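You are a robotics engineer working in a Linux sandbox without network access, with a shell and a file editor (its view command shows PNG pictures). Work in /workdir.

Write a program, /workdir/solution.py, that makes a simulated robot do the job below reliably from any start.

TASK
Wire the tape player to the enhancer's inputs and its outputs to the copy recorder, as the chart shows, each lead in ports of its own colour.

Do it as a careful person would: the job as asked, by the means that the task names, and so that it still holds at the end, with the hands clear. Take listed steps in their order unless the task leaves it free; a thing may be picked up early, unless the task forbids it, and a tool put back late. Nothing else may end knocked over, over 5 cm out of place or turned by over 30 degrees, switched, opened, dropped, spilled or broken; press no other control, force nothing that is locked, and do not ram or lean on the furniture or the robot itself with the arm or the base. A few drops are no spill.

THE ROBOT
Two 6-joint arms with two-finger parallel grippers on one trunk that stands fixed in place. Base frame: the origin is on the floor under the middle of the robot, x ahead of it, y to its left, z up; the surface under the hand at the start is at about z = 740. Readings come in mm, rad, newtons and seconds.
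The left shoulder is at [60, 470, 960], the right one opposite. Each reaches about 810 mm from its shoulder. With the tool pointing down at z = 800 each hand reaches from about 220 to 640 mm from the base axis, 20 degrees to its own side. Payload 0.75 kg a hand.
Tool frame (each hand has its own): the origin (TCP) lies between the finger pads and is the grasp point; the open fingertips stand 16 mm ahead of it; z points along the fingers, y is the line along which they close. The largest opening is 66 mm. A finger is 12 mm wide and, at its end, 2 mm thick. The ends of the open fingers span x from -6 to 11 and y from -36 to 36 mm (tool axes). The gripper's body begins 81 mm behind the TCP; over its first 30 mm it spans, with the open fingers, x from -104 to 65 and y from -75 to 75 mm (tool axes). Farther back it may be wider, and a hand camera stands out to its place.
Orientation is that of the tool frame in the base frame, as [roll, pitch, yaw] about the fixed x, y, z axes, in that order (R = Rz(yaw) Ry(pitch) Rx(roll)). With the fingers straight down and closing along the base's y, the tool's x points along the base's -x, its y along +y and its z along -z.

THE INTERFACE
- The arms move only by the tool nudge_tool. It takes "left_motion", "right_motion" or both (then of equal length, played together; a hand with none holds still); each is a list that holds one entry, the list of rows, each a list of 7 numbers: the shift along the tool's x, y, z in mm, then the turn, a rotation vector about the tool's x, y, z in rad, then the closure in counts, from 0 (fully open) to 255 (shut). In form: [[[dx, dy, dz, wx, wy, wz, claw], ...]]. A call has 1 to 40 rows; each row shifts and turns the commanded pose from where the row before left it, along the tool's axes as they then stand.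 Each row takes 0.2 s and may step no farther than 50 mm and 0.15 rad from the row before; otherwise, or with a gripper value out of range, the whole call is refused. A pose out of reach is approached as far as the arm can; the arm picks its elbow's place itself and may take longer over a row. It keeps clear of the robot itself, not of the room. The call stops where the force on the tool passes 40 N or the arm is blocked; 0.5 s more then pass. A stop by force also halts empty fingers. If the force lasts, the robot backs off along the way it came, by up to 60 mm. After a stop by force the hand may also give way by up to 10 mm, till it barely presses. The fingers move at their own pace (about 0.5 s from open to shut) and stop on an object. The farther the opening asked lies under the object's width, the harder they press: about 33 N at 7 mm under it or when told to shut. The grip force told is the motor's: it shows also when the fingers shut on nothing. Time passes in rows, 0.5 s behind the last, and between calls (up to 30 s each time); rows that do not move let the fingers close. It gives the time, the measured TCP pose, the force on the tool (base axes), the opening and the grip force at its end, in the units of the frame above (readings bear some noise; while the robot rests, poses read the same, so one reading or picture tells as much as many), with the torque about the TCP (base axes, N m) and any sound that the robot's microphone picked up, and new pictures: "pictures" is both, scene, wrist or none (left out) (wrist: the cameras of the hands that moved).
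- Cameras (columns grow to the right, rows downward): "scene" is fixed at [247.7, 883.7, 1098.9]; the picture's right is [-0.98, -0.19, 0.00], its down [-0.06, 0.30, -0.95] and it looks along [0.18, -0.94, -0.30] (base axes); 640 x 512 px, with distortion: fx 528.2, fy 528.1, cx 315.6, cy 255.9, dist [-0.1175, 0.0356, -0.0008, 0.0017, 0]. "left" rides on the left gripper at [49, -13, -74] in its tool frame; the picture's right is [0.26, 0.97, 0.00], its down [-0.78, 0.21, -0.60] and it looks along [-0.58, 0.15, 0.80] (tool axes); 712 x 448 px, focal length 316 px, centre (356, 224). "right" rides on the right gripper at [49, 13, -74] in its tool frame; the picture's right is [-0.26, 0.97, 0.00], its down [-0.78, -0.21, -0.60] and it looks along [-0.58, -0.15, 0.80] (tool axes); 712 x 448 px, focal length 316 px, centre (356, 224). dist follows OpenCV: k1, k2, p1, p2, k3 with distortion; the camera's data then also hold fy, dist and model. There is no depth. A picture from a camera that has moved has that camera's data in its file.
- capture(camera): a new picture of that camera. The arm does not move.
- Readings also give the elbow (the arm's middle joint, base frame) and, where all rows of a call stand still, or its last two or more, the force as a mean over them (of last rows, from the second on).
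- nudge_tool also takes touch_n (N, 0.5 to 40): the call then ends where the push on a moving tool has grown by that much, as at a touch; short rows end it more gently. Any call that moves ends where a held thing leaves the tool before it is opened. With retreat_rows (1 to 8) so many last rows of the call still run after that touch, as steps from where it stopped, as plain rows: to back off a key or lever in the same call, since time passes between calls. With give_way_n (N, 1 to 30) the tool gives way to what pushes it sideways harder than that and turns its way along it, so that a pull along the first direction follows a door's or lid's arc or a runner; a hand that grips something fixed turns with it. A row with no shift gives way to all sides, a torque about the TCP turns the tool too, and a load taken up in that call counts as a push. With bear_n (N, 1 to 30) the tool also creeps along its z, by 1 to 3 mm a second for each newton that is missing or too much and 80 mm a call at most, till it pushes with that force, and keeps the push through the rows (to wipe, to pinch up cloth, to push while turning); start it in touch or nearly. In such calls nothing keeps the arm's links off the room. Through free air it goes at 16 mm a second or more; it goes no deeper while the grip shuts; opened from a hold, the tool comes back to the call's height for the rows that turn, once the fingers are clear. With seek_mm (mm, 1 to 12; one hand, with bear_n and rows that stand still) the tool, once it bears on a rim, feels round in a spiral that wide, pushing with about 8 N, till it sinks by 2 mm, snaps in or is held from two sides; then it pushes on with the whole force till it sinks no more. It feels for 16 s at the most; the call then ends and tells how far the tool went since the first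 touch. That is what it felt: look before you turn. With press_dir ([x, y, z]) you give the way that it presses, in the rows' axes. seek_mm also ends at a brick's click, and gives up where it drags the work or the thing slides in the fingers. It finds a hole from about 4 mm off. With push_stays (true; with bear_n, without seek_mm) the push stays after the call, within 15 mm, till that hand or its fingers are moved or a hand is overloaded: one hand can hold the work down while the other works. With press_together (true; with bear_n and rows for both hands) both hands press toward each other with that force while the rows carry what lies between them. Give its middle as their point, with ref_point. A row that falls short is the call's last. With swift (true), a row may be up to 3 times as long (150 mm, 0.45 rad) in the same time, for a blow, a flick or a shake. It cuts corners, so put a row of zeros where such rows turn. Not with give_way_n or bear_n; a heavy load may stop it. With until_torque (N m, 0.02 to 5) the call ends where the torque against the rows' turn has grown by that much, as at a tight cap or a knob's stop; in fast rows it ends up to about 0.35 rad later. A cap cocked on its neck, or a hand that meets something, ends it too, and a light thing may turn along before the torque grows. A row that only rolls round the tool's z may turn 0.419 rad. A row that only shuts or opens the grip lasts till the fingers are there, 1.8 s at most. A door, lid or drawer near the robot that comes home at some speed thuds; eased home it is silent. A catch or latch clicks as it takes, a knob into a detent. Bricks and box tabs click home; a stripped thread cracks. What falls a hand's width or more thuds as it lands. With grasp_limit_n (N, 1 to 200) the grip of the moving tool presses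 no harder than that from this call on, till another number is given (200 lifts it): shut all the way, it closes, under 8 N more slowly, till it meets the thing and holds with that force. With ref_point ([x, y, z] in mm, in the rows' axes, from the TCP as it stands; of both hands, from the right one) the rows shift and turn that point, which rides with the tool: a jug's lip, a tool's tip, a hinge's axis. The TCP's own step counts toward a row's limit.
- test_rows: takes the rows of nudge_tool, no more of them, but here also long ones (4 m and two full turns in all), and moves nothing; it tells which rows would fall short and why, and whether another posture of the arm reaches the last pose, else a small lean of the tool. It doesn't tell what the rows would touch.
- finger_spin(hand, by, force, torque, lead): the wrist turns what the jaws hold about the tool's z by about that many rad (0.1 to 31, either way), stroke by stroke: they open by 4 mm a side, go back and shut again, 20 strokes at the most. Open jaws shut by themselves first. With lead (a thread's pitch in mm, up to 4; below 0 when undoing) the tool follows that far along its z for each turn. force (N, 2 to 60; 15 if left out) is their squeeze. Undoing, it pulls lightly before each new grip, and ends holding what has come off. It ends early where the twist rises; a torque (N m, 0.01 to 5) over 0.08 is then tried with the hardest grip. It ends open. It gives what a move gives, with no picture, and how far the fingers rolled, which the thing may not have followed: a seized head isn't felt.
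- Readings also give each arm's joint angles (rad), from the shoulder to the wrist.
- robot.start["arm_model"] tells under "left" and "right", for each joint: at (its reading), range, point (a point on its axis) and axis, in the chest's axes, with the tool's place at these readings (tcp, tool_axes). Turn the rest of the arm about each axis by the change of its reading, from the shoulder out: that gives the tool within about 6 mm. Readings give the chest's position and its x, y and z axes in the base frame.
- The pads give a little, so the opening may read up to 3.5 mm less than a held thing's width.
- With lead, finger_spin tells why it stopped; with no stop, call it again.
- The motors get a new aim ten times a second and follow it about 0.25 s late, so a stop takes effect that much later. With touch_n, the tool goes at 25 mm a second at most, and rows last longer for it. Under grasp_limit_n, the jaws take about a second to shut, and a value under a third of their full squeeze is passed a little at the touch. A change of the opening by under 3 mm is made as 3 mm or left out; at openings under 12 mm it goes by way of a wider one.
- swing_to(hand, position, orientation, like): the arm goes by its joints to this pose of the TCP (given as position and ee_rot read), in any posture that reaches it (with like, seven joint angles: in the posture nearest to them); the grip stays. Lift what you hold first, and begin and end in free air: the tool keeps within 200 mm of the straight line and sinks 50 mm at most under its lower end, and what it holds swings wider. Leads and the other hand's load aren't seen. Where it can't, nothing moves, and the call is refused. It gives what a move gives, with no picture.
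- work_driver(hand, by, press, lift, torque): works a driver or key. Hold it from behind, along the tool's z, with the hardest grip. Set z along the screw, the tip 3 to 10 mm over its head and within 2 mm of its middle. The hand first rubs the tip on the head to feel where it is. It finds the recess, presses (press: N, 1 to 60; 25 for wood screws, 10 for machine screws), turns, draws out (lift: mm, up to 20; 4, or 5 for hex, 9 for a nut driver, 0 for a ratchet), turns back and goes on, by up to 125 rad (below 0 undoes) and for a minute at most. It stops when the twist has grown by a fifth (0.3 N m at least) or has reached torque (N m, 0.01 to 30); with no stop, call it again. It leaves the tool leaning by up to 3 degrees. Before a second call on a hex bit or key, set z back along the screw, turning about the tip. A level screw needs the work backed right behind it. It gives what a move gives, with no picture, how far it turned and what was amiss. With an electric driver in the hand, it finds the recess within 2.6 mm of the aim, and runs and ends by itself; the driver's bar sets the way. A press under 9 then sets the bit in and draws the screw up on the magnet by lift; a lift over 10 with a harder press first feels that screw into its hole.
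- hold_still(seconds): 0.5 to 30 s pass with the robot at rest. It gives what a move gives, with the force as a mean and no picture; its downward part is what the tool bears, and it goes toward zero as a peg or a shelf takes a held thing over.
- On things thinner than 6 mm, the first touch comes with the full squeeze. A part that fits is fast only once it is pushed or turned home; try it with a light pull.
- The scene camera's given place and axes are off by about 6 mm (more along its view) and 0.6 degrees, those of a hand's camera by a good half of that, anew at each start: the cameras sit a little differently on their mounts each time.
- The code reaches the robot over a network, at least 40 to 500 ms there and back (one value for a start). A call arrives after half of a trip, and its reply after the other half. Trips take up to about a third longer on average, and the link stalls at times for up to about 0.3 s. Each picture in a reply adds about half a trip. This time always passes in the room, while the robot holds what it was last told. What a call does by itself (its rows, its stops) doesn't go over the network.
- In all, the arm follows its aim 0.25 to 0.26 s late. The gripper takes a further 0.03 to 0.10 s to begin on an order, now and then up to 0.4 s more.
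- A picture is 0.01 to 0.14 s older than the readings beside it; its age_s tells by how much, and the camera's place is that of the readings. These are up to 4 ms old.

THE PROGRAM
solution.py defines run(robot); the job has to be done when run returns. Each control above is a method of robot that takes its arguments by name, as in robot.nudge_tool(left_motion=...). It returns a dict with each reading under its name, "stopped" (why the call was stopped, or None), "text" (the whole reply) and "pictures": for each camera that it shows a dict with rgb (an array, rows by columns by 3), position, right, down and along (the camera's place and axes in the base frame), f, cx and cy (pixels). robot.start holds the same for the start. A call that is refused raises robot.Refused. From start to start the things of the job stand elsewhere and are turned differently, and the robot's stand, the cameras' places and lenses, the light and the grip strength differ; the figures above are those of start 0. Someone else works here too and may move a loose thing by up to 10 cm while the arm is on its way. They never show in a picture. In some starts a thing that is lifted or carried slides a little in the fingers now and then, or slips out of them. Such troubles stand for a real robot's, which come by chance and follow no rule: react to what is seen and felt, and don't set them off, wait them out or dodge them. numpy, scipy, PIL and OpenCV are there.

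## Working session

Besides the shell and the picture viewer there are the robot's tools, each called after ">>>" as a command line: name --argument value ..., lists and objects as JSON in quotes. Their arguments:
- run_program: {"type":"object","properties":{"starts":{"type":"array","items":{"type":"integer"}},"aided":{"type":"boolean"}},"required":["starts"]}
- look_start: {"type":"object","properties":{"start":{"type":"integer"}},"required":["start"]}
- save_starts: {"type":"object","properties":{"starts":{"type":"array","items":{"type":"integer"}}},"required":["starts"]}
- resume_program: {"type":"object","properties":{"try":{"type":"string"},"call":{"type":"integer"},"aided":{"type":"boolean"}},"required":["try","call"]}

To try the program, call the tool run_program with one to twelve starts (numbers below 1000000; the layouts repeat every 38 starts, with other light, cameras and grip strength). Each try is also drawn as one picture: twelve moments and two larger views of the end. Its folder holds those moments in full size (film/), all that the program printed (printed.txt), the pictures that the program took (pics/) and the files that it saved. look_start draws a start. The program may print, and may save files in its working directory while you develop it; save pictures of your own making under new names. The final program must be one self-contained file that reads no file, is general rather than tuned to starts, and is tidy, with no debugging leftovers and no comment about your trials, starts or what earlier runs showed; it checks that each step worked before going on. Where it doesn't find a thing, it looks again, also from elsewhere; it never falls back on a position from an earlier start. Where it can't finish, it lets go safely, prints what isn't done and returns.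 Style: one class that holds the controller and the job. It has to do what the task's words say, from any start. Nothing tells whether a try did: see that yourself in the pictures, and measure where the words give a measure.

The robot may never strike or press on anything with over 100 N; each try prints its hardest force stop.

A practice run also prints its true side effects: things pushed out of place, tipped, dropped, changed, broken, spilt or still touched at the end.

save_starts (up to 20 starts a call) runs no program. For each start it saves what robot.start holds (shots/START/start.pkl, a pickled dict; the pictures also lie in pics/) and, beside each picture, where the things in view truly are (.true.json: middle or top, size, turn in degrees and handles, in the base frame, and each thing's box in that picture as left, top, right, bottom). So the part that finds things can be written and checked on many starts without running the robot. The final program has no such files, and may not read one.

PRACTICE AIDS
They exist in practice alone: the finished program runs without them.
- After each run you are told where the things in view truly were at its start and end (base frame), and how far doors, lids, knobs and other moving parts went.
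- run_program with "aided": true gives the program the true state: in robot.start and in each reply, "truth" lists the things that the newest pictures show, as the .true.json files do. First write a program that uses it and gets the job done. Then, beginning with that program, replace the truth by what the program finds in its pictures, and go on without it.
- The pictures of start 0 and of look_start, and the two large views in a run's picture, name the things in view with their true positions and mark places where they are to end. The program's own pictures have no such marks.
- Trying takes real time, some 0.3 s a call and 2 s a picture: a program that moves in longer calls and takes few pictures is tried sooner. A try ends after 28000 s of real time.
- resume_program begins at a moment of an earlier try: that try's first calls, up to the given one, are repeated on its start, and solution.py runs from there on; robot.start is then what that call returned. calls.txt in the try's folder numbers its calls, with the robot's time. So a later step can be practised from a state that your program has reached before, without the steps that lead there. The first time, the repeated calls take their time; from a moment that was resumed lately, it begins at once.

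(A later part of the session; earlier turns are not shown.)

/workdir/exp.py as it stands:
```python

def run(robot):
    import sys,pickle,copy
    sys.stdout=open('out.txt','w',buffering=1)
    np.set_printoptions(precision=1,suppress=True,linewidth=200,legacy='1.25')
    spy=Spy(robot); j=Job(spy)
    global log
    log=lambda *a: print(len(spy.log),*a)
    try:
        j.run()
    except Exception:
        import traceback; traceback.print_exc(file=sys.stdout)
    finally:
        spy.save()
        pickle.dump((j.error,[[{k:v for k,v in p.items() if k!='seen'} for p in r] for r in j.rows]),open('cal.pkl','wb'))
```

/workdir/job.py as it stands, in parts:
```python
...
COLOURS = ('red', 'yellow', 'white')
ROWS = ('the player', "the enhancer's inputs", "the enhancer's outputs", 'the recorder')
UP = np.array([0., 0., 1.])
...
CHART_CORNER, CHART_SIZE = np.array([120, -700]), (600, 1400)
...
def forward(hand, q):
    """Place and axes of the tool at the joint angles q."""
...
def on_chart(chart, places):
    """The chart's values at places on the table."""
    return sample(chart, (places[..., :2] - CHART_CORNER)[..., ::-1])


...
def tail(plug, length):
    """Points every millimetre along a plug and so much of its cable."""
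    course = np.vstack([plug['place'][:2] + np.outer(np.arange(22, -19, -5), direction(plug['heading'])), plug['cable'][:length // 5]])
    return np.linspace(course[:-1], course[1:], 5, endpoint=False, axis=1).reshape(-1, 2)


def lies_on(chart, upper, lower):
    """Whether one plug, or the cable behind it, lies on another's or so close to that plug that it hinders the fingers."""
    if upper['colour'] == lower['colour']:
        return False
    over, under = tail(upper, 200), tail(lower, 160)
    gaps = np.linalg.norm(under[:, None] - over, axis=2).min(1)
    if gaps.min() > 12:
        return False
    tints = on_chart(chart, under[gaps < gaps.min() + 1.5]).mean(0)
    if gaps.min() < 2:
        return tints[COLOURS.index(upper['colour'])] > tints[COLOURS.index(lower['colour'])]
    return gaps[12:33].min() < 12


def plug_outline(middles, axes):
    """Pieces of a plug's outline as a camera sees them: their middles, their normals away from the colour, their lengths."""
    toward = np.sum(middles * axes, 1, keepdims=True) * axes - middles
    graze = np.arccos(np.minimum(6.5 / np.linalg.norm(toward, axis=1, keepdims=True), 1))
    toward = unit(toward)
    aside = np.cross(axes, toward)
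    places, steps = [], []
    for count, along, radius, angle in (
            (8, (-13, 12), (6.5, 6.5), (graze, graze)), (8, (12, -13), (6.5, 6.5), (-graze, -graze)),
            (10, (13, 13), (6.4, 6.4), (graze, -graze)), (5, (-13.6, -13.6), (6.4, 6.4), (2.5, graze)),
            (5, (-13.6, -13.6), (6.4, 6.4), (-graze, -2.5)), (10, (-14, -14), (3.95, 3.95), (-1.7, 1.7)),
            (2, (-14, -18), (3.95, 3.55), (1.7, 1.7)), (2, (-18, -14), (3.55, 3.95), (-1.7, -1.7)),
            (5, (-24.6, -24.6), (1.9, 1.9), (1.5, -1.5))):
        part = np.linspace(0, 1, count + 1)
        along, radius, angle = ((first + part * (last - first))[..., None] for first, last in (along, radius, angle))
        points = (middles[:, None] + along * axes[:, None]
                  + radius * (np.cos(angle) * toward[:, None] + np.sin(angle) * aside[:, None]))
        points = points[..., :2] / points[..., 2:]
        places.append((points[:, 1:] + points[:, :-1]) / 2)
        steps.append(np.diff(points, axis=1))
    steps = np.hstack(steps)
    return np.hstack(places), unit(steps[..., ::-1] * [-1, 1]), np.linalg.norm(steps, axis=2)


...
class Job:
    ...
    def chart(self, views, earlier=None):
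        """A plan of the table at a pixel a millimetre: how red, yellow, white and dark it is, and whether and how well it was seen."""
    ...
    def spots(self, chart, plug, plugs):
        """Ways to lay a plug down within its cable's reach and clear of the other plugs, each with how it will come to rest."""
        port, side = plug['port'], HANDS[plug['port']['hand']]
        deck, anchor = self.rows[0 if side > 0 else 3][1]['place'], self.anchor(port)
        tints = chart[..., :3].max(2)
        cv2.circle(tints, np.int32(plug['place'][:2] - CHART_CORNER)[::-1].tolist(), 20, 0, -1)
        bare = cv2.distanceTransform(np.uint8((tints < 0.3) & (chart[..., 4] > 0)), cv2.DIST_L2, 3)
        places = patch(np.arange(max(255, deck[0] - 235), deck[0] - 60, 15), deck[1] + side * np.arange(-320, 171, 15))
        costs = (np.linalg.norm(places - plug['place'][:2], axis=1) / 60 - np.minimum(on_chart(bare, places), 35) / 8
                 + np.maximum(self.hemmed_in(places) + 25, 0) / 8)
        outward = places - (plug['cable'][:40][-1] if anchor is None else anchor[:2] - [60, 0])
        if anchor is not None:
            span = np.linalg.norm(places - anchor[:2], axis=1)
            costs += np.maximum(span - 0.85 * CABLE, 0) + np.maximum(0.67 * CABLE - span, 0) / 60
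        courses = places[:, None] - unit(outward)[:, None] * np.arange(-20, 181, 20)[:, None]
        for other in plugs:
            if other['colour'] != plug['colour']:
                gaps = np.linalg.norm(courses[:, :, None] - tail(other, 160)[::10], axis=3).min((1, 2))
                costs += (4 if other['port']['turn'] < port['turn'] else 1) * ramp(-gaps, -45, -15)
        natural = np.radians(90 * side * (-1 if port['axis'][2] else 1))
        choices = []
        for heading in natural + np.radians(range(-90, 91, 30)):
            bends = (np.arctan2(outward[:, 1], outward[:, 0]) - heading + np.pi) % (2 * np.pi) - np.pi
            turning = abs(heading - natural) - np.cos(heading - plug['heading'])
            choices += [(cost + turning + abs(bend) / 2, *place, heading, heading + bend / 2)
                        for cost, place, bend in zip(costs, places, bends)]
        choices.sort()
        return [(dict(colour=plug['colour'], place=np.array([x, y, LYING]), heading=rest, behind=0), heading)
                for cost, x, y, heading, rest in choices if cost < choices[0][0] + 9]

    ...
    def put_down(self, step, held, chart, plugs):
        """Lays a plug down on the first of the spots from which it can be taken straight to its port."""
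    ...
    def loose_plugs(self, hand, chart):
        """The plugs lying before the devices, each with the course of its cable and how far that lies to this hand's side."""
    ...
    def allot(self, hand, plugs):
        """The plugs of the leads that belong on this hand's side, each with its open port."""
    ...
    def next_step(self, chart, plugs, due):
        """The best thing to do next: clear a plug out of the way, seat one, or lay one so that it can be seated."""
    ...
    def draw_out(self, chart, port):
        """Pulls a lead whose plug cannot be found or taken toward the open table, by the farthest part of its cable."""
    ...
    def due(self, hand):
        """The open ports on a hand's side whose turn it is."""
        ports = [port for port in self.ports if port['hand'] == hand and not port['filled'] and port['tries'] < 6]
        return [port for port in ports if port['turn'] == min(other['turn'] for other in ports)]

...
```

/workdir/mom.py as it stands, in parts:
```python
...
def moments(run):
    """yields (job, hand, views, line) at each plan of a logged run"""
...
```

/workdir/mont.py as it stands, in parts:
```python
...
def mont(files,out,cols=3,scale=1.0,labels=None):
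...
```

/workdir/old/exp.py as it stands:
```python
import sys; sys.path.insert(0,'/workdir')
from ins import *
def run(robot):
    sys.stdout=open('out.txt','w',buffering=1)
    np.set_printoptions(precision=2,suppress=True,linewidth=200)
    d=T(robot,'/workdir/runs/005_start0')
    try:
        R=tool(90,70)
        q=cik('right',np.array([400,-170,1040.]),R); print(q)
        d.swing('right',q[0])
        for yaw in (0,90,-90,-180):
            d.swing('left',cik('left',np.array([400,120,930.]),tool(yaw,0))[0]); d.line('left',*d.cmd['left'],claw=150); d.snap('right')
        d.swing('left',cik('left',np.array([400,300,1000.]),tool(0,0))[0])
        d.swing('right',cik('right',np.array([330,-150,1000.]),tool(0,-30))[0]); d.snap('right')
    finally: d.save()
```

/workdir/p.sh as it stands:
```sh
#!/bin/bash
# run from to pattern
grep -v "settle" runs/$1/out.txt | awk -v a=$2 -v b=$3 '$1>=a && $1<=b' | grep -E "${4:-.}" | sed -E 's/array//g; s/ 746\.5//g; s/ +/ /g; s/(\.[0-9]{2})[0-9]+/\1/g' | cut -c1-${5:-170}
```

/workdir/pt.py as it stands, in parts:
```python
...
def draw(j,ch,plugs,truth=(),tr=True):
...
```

View /workdir/v/a.png

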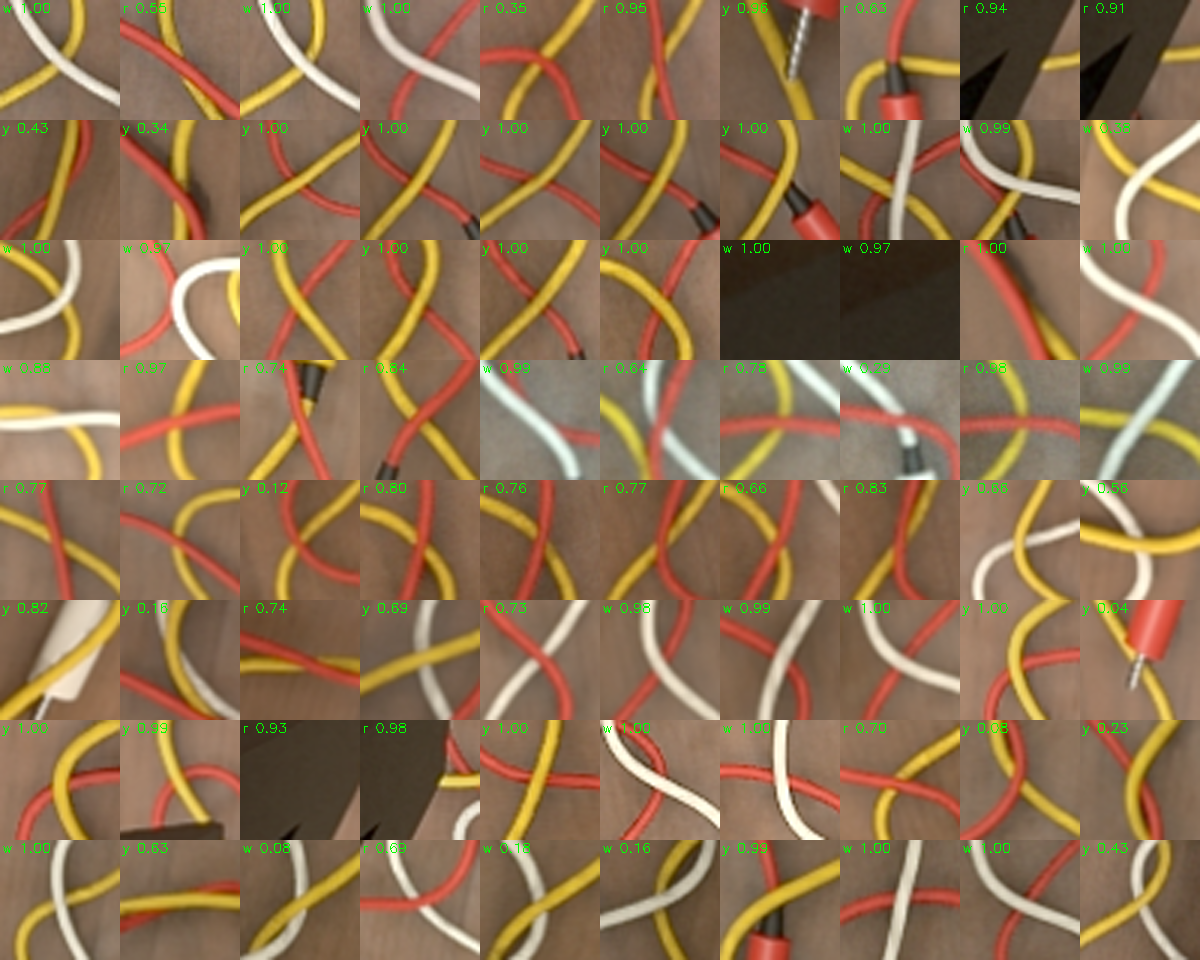

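```bash
cd /workdir && python3 - <<'E'
s=open('job.py').read()
def rep(a,b):
    global s
    assert s.count(a)==1,a
    s=s.replace(a,b)
rep("np.arange(22, -19, -5)","np.arange(12, -19, -5)")
rep("    tints = on_chart(chart, under[gaps < gaps.min() + 1.5]).mean(0)\n","    tints = on_chart(chart, under[gaps < gaps.min() + 1.5])[:, :3].mean(0) - GLARE\n")
rep("return gaps[12:33].min() < 12","return gaps[:23].min() < 12")
rep("ROWS = (","GLARE = np.array([0, 0.2, 0.4])\nROWS = (")
open('job.py','w').write(s)
E
cat > t3.py <<'E'
from mom import *
job.log=lambda *a:print('     ',*a)
run=sys.argv[1]; lo,hi=int(sys.argv[2]),int(sys.argv[3])
for j,hand,a,b,l in moments(run):
    n=int(l.split()[0])
    if not lo<=n<=hi: continue
    print(l)
    t=time.time(); ch=j.chart(j.views[a-int(sys.argv[4]):b]); P=j.allot(hand,j.loose_plugs(hand,ch)); t1=time.time()
    st=j.next_step(ch,P,j.due(hand)); t2=time.time()
    if st:
        print('   ->',st['hand'],st['plug']['colour'],st['plug']['place'],round(st['rating'],1),st['direct'],st['thing']['behind'],st['lean'],st['roll'])
        j.release=lambda *a:None; j.source=(0,0)
        if not st['direct']: j.put_down(st,st['held'],ch,P)
    else:
        j.pick=lambda *a:{}; j.release=lambda h,lo,hi,held:print('   release',forward(h,lo)[0]); j.source=(0,0)
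        j.draw_out(ch,j.due(hand)[0])
    print('   time',round(t1-t,1),round(t2-t1,1),round(time.time()-t2,1))
E
./p.sh 026_start60 0 2000 " plan|no plan" | head -30; timeout 500 python3 t3.py 026_start60 0 480 3
```

```text
62 plan left white enh [516. -12.3] behind 0 30 0 shift
91 plan left white enh [516.5 -14.4] behind 0 30 7 shift
112 plan left red deck [420.4 386.6] behind 0 40 0 direct
145 plan left yellow deck [379.7 266.1] behind 0 40 0 direct
179 plan left white deck [462.7 331.1] behind 0 -20 0 shift
202 plan left white deck [429. 369.8] behind 0 34 0 direct
235 plan left white enh [462.2 -9.8] behind 0 32 0 direct
268 plan left yellow enh [299. -24.7] behind 0 37 0 direct
315 plan left red enh [546.6 11.5] behind 58 15 0 shift
327 plan left red enh [522.9 65.7] behind 48 0 0 shift
356 plan left red enh [513. 93.7] behind 68 0 10 shift
372 plan left red enh [514.9 39.7] behind 0 -20 -7 shift
401 plan left red enh [471.2 163. ] behind 0 0 -7 shift
411 plan left red enh [543.5 20.7] behind 78 15 0 shift
421 plan left red enh [544.2 21.1] behind 88 15 0 shift
452 plan left red enh [473.4 163. ] behind 128 15 0 shift
464 plan left red enh [543.4 20.5] behind 0 40 14 shift
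493 plan left red enh [472.5 163. ] behind 138 15 0 shift
522 plan left red enh [514.2 94.4] behind 68 0 10 shift
534 plan left red enh [524.8 63.9] behind 38 15 0 shift
565 no plan
574 plan right yellow enh [ 523.5 -128.8 ] behind 0 10 -7 shift
595 plan right yellow deck [ 496.9 -461.6 ] behind 0 10 7 shift
616 plan right red deck [ 422. -421.7 ] behind 0 40 0 direct
650 plan right white deck [ 336.4 -426.6 ] behind 0 40 0 direct
687 plan right yellow deck [ 467.7 -522.8 ] behind 0 40 0 direct
720 plan right white enh [ 352. -151.1 ] behind 0 37 0 direct
764 plan right red enh [421.8 -75.3] behind 0 37 0 direct
812 plan right yellow enh [ 473.4 -150.1 ] behind 0 42 0 direct
889 plan left red enh [471.9 164. ] behind 148 0 0 shift
62 plan left white enh [516.  -12.3 746.5] behind 0 30 0 shift
      plugs 389 w(516,-12,279;52,223;0.00) w(463,331,96;26,281;0.00) r(420,387,75;80,299;0.00) w(345,-85,89;80,-165;0.00) y(379,266,74;81,195;0.00) r(424,-79,91;81,-157;0.00) r(336,47,254;80,293;0.03) w(334,-438,269;81,-186;0.00) r(421,-430,272;81,-183;0.00) y(299,-67,258;81,181;0.00) y(523,-133,88;41,-208;0.00) y(494,-482,266;32,-255;0.00)
   -> left white [516.   -12.32 746.5 ] 37.7 False 0 30 0
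       spot 16.902667095709436 [459.6  -15.55 746.5 ] -90 -92 1
   time 4.8 0.6 0.2
91 plan left white enh [516.5 -14.4 746.5] behind 0 30 7 shift
      plugs 389 w(347,-84,89;80,-165;0.00) w(516,-14,279;55,220;0.00) y(380,266,71;81,193;0.00) r(425,-77,90;81,-154;0.00) w(463,329,95;25,280;0.00) r(336,47,255;79,295;0.04) r(421,386,73;78,300;0.00) y(525,-131,85;42,-207;0.00) r(421,-427,274;81,-178;0.00) w(335,-436,270;81,-187;0.00) y(494,-479,268;33,-255;0.00)
   -> left white [516.51 -14.45 746.5 ] 37.0 False 0 30 7
       spot 16.90238633402114 [459.6  -15.55 746.5 ] -90 -92 1
   time 6.2 0.6 0.2
112 plan left red deck [420.4 386.6 746.5] behind 0 40 0 direct
      plugs 389 w(455,-11,268;53,238;0.00) w(463,329,96;23,277;0.00) r(420,386,74;78,298;0.00) w(345,-83,89;79,-164;0.00) y(379,266,73;81,194;0.00) r(424,-77,92;81,-153;0.00) r(336,49,254;79,293;0.03) w(335,-433,267;80,-181;0.00) r(421,-425,273;81,-177;0.00) y(299,-70,259;81,177;0.00) y(522,-131,88;42,-205;0.00) y(493,-477,267;32,-250;0.00)
   -> left red [420.42 386.64 746.5 ] 16.8 True 0 40 0
   time 4.6 0.5 0.0
145 plan left yellow deck [379.7 266.1 746.5] behind 0 40 0 direct
      plugs 389 w(456,-12,268;49,237;0.00) w(463,330,95;22,275;0.00) w(346,-85,89;80,-166;0.00) y(379,266,76;81,188;0.00) w(336,-437,269;81,-188;0.00) r(425,-78,92;81,-155;0.00) r(336,44,263;78,256;0.03) y(299,-69,258;81,173;0.00) r(422,-429,272;81,-179;0.00) y(524,-132,87;42,-206;0.00) y(495,-481,267;32,-255;0.00)
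   -> left yellow [379.72 266.11 746.5 ] 16.3 True 0 40 0
   time 4.3 0.4 0.0
179 plan left white deck [462.7 331.1 746.5] behind 0 -20 0 shift
      plugs 389 w(456,-12,268;50,238;0.00) w(462,331,96;13,255;0.00) w(346,-84,89;80,-164;0.00) r(351,68,285;77,278;0.03) r(424,-78,92;81,-155;0.00) w(335,-436,269;81,-186;0.00) r(421,-428,274;81,-178;0.00) y(298,-41,257;79,213;0.00) y(523,-132,88;42,-207;0.00) y(493,-480,267;33,-255;0.00)
   -> left white [462.7  331.13 746.5 ] 7.8 False 0 -20 0
       spot 16.491682501583256 [429.6  374.45 746.5 ] 90 99 1
   time 3.7 0.2 0.2
202 plan left white deck [429.  369.8 746.5] behind 0 34 0 direct
      plugs 389 w(429,369,87;81,293;0.00) w(458,-3,275;81,241;0.00) w(346,-85,89;80,-166;0.00) r(351,67,285;77,277;0.03) r(425,-79,91;81,-156;0.00) w(335,-437,267;81,-186;0.00) r(422,-429,272;81,-180;0.00) y(297,-42,257;79,212;0.00) y(524,-133,87;42,-208;0.00) y(494,-481,267;32,-254;0.00)
   -> left white [429.02 369.79 746.5 ] 16.5 True 0 34 0
   time 4.0 0.2 0.0
235 plan left white enh [462.2  -9.8 746.5] behind 0 32 0 direct
      plugs 389 w(462,-9,290;80,213;0.00) w(346,-83,89;79,-163;0.00) r(363,72,285;76,281;0.02) r(424,-77,92;81,-152;0.00) w(335,-434,267;81,-184;0.00) r(421,-426,272;81,-178;0.00) y(299,-27,251;80,220;0.00) y(523,-131,88;42,-203;0.00) y(494,-477,267;33,-252;0.00)
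   -> left white [462.23  -9.76 746.5 ] 15.8 True 0 32 0
   time 3.6 0.1 0.0
268 plan left yellow enh [299.  -24.7 746.5] behind 0 37 0 direct
      plugs 389 w(346,-85,89;80,-164;0.00) r(364,71,287;77,279;0.05) r(425,-78,92;81,-155;0.00) w(336,-436,268;81,-183;0.00) r(422,-428,272;81,-178;0.00) y(298,-24,250;80,222;0.00) y(524,-132,88;42,-206;0.00) y(495,-481,267;32,-253;0.00)
   -> left yellow [298.97 -24.68 746.5 ] 16.1 True 0 37 0
   time 3.4 0.2 0.0
315 plan left red enh [546.6  11.5 746.5] behind 58 15 0 shift
      plugs 389 w(346,-84,89;80,-164;0.00) r(424,-78,90;81,-155;0.00) w(335,-437,270;81,-185;0.00) y(525,-132,86;43,-206;0.00) r(421,-428,273;81,-180;0.00) y(494,-481,269;33,-254;0.00)
      draw left red [448.  51. 742.] 170 0 0 66
   release [371.85 112.79 761.  ]
   time 4.3 0.0 1.2
327 plan left red enh [522.9  65.7 746.5] behind 48 0 0 shift
      plugs 389 w(345,-85,90;80,-166;0.00) r(424,-79,92;81,-156;0.00) r(421,-430,273;81,-180;0.00) w(335,-438,268;81,-186;0.00) y(523,-133,88;43,-205;0.00) y(493,-482,267;29,-249;0.00)
      draw left red [444.  51. 742.] 170 0 0 86
   release [368.89 114.34 761.  ]
   time 3.4 0.0 1.3
356 plan left red enh [513.   93.7 746.5] behind 68 0 10 shift
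      plugs 389 w(346,-84,89;80,-165;0.00) r(425,-78,90;81,-153;0.00) y(524,-131,85;43,-206;0.00) r(421,-426,274;81,-178;0.00) w(335,-435,269;81,-186;0.00) y(493,-478,269;32,-256;0.00)
      draw left red [449.  50. 742.] 0 0 0 62
   release [378.02 111.16 761.  ]
   time 4.9 0.0 0.9
372 plan left red enh [514.9  39.7 746.5] behind 0 -20 -7 shift
      plugs 389 r(424,-78,92;81,-155;0.00) w(346,-83,89;80,-165;0.00) y(525,-133,85;42,-205;0.00) r(421,-430,273;81,-181;0.00) w(335,-438,269;81,-188;0.00) y(494,-482,269;33,-254;0.00)
      draw left red [436.  56. 742.] 150 0 0 72
   release [365.79 121.85 761.  ]
   time 3.3 0.0 1.0
401 plan left red enh [471.2 163.  746.5] behind 0 0 -7 shift
      plugs 389 w(346,-84,89;80,-163;0.00) r(425,-78,89;81,-155;0.00) y(524,-131,85;42,-208;0.00) r(421,-428,274;81,-178;0.00) w(334,-437,271;81,-186;0.00) y(493,-479,269;34,-257;0.00)
      draw left red [442.  52. 742.] 170 0 0 62
   release [367.91 115.83 761.  ]
   time 4.8 0.0 0.9
411 plan left red enh [543.5  20.7 746.5] behind 78 15 0 shift
      plugs 389 w(346,-85,89;80,-167;0.00) r(425,-78,91;81,-155;0.00) w(335,-438,267;81,-186;0.00) r(422,-430,272;81,-181;0.00) y(524,-133,87;42,-207;0.00) y(494,-482,267;33,-255;0.00)
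      draw left red [447.  51. 742.] 170 0 0 80
   release [371.11 113.17 761.  ]
   time 3.0 0.0 1.2
421 plan left red enh [544.2  21.1 746.5] behind 88 15 0 shift
      plugs 389 w(347,-84,89;80,-165;0.00) r(425,-78,92;81,-155;0.00) w(336,-436,269;80,-184;0.00) r(423,-428,273;81,-182;0.00) y(524,-132,88;42,-207;0.00) y(496,-481,267;32,-253;0.00)Traceback (most recent call last):
  File "/workdir/t3.py", line 16, in <module>
    j.draw_out(ch,j.due(hand)[0])
                  ~~~~~~~~~~~^^^
IndexError: list index out of range
```

```bash
cd /workdir && cat > t4.py <<'E'
from mom import *
job.log=lambda *a:None
run=sys.argv[1]; N=[int(a) for a in sys.argv[2].split(',')]; ims=[]
for j,hand,a,b,l in moments(run):
    n=int(l.split()[0])
    if n not in N: continue
    ch=j.chart(j.views[a-int(sys.argv[3]):b]); P=j.allot(hand,j.loose_plugs(hand,ch))
    for u in P:
        for v in P:
            if u['colour']!=v['colour']:
                o,d=tail(u,400),tail(v,400); G=np.linalg.norm(d[:,None]-o,axis=2); g=G.min(1)
                if g.min()<3: print(n,u['colour'],v['colour'],np.unravel_index(G.argmin(),G.shape),on_chart(ch,d[g<g.min()+1.5]).mean(0)[:4],lies_on(ch,u,v))
    im=draw(j,ch,P,tr=False).copy()
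    for p in j.ports:
        q=np.int32(p['place'][:2]-CHART_CORNER); cv2.circle(im,(1399-int(q[1]),599-int(q[0])),8,{'red':(0,0,255),'yellow':(0,220,255),'white':(255,255,255)}[p['colour']],-1 if p['filled'] else 1)
    cv2.putText(im,str(n),(250 if hand=='left' else 600,120),0,0.7,(0,255,0),1)
    ims.append(im[80:480,150:850] if hand=='left' else im[80:480,550:1250])
mont(ims,'v/a.png',2)
E
python3 t4.py 026_start60 268,315 3
```

```text
268 red yellow (np.int64(241), np.int64(274)) [0.61 0.26 0.   0.  ] False
268 yellow red (np.int64(274), np.int64(241)) [0.73 0.18 0.   0.  ] False
```

View /workdir/v/a.png

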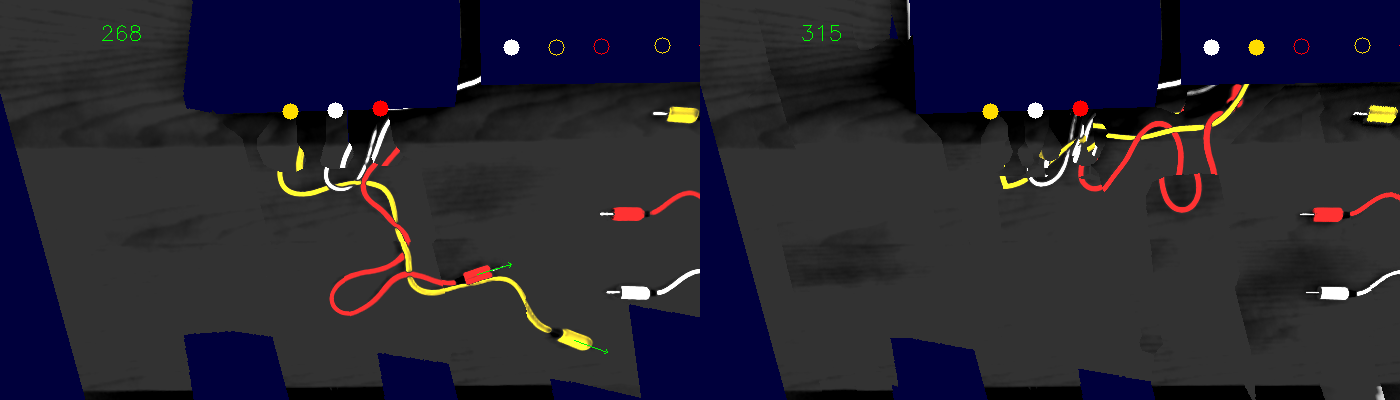

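```bash
cd /workdir && python3 - <<'E'
s=open('job.py').read()
def rep(a,b):
    global s
    assert s.count(a)==1,a
    s=s.replace(a,b)
i=s.index('def lies_on'); j=s.index('def plug_outline')
s=s[:i]+'''def lies_on(chart, upper, lower):
    """Whether one plug, or the cable behind it, lies on another lead near its plug, or so close to that as to hinder the fingers."""
    if upper['colour'] == lower['colour']:
        return False
    under = tail(lower, 230)
    gaps = np.linalg.norm(under[:, None] - tail(upper, 160), axis=2)
    if gaps.min() > 2:
        return gaps[:23].min() < 12 or gaps[:, :23].min() < 8
    tints = on_chart(chart, under[gaps.min(1) < gaps.min() + 1.5])[:, :3].mean(0) - GLARE
    return tints[COLOURS.index(upper['colour'])] > tints[COLOURS.index(lower['colour'])]


'''+s[j:]
rep("tail(other, 160)[::10]","tail(other, 230)[::10]")
open('job.py','w').write(s)
E
python3 t4.py 026_start60 268 3; timeout 500 python3 t3.py 026_start60 260 280 3; cp job.py old/job_v26.py; cat job.py harness.py exp.py > solution.py
```

```text
268 red yellow (np.int64(241), np.int64(274)) [0.61 0.26 0.   0.  ] True
268 yellow red (np.int64(274), np.int64(241)) [0.73 0.18 0.   0.  ] True
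268 plan left yellow enh [299.  -24.7 746.5] behind 0 37 0 direct
      plugs 389 w(346,-85,89;80,-164;0.00) r(364,71,287;77,279;0.05) r(425,-78,92;81,-155;0.00) w(336,-436,268;81,-183;0.00) r(422,-428,272;81,-178;0.00) y(298,-24,250;80,222;0.00) y(524,-132,88;42,-206;0.00) y(495,-481,267;32,-253;0.00)
      blocks [('red', array([364.63,  71.68, 746.5 ]), 'yellow', array([298.97, -24.68, 746.5 ]))]
   -> left red [364.63  71.68 746.5 ] 6.0 False 0 10 0
       spot 13.676671078985635 [384.6  -15.55 746.5 ] -90 -103 31
   time 3.2 0.4 1.9
```

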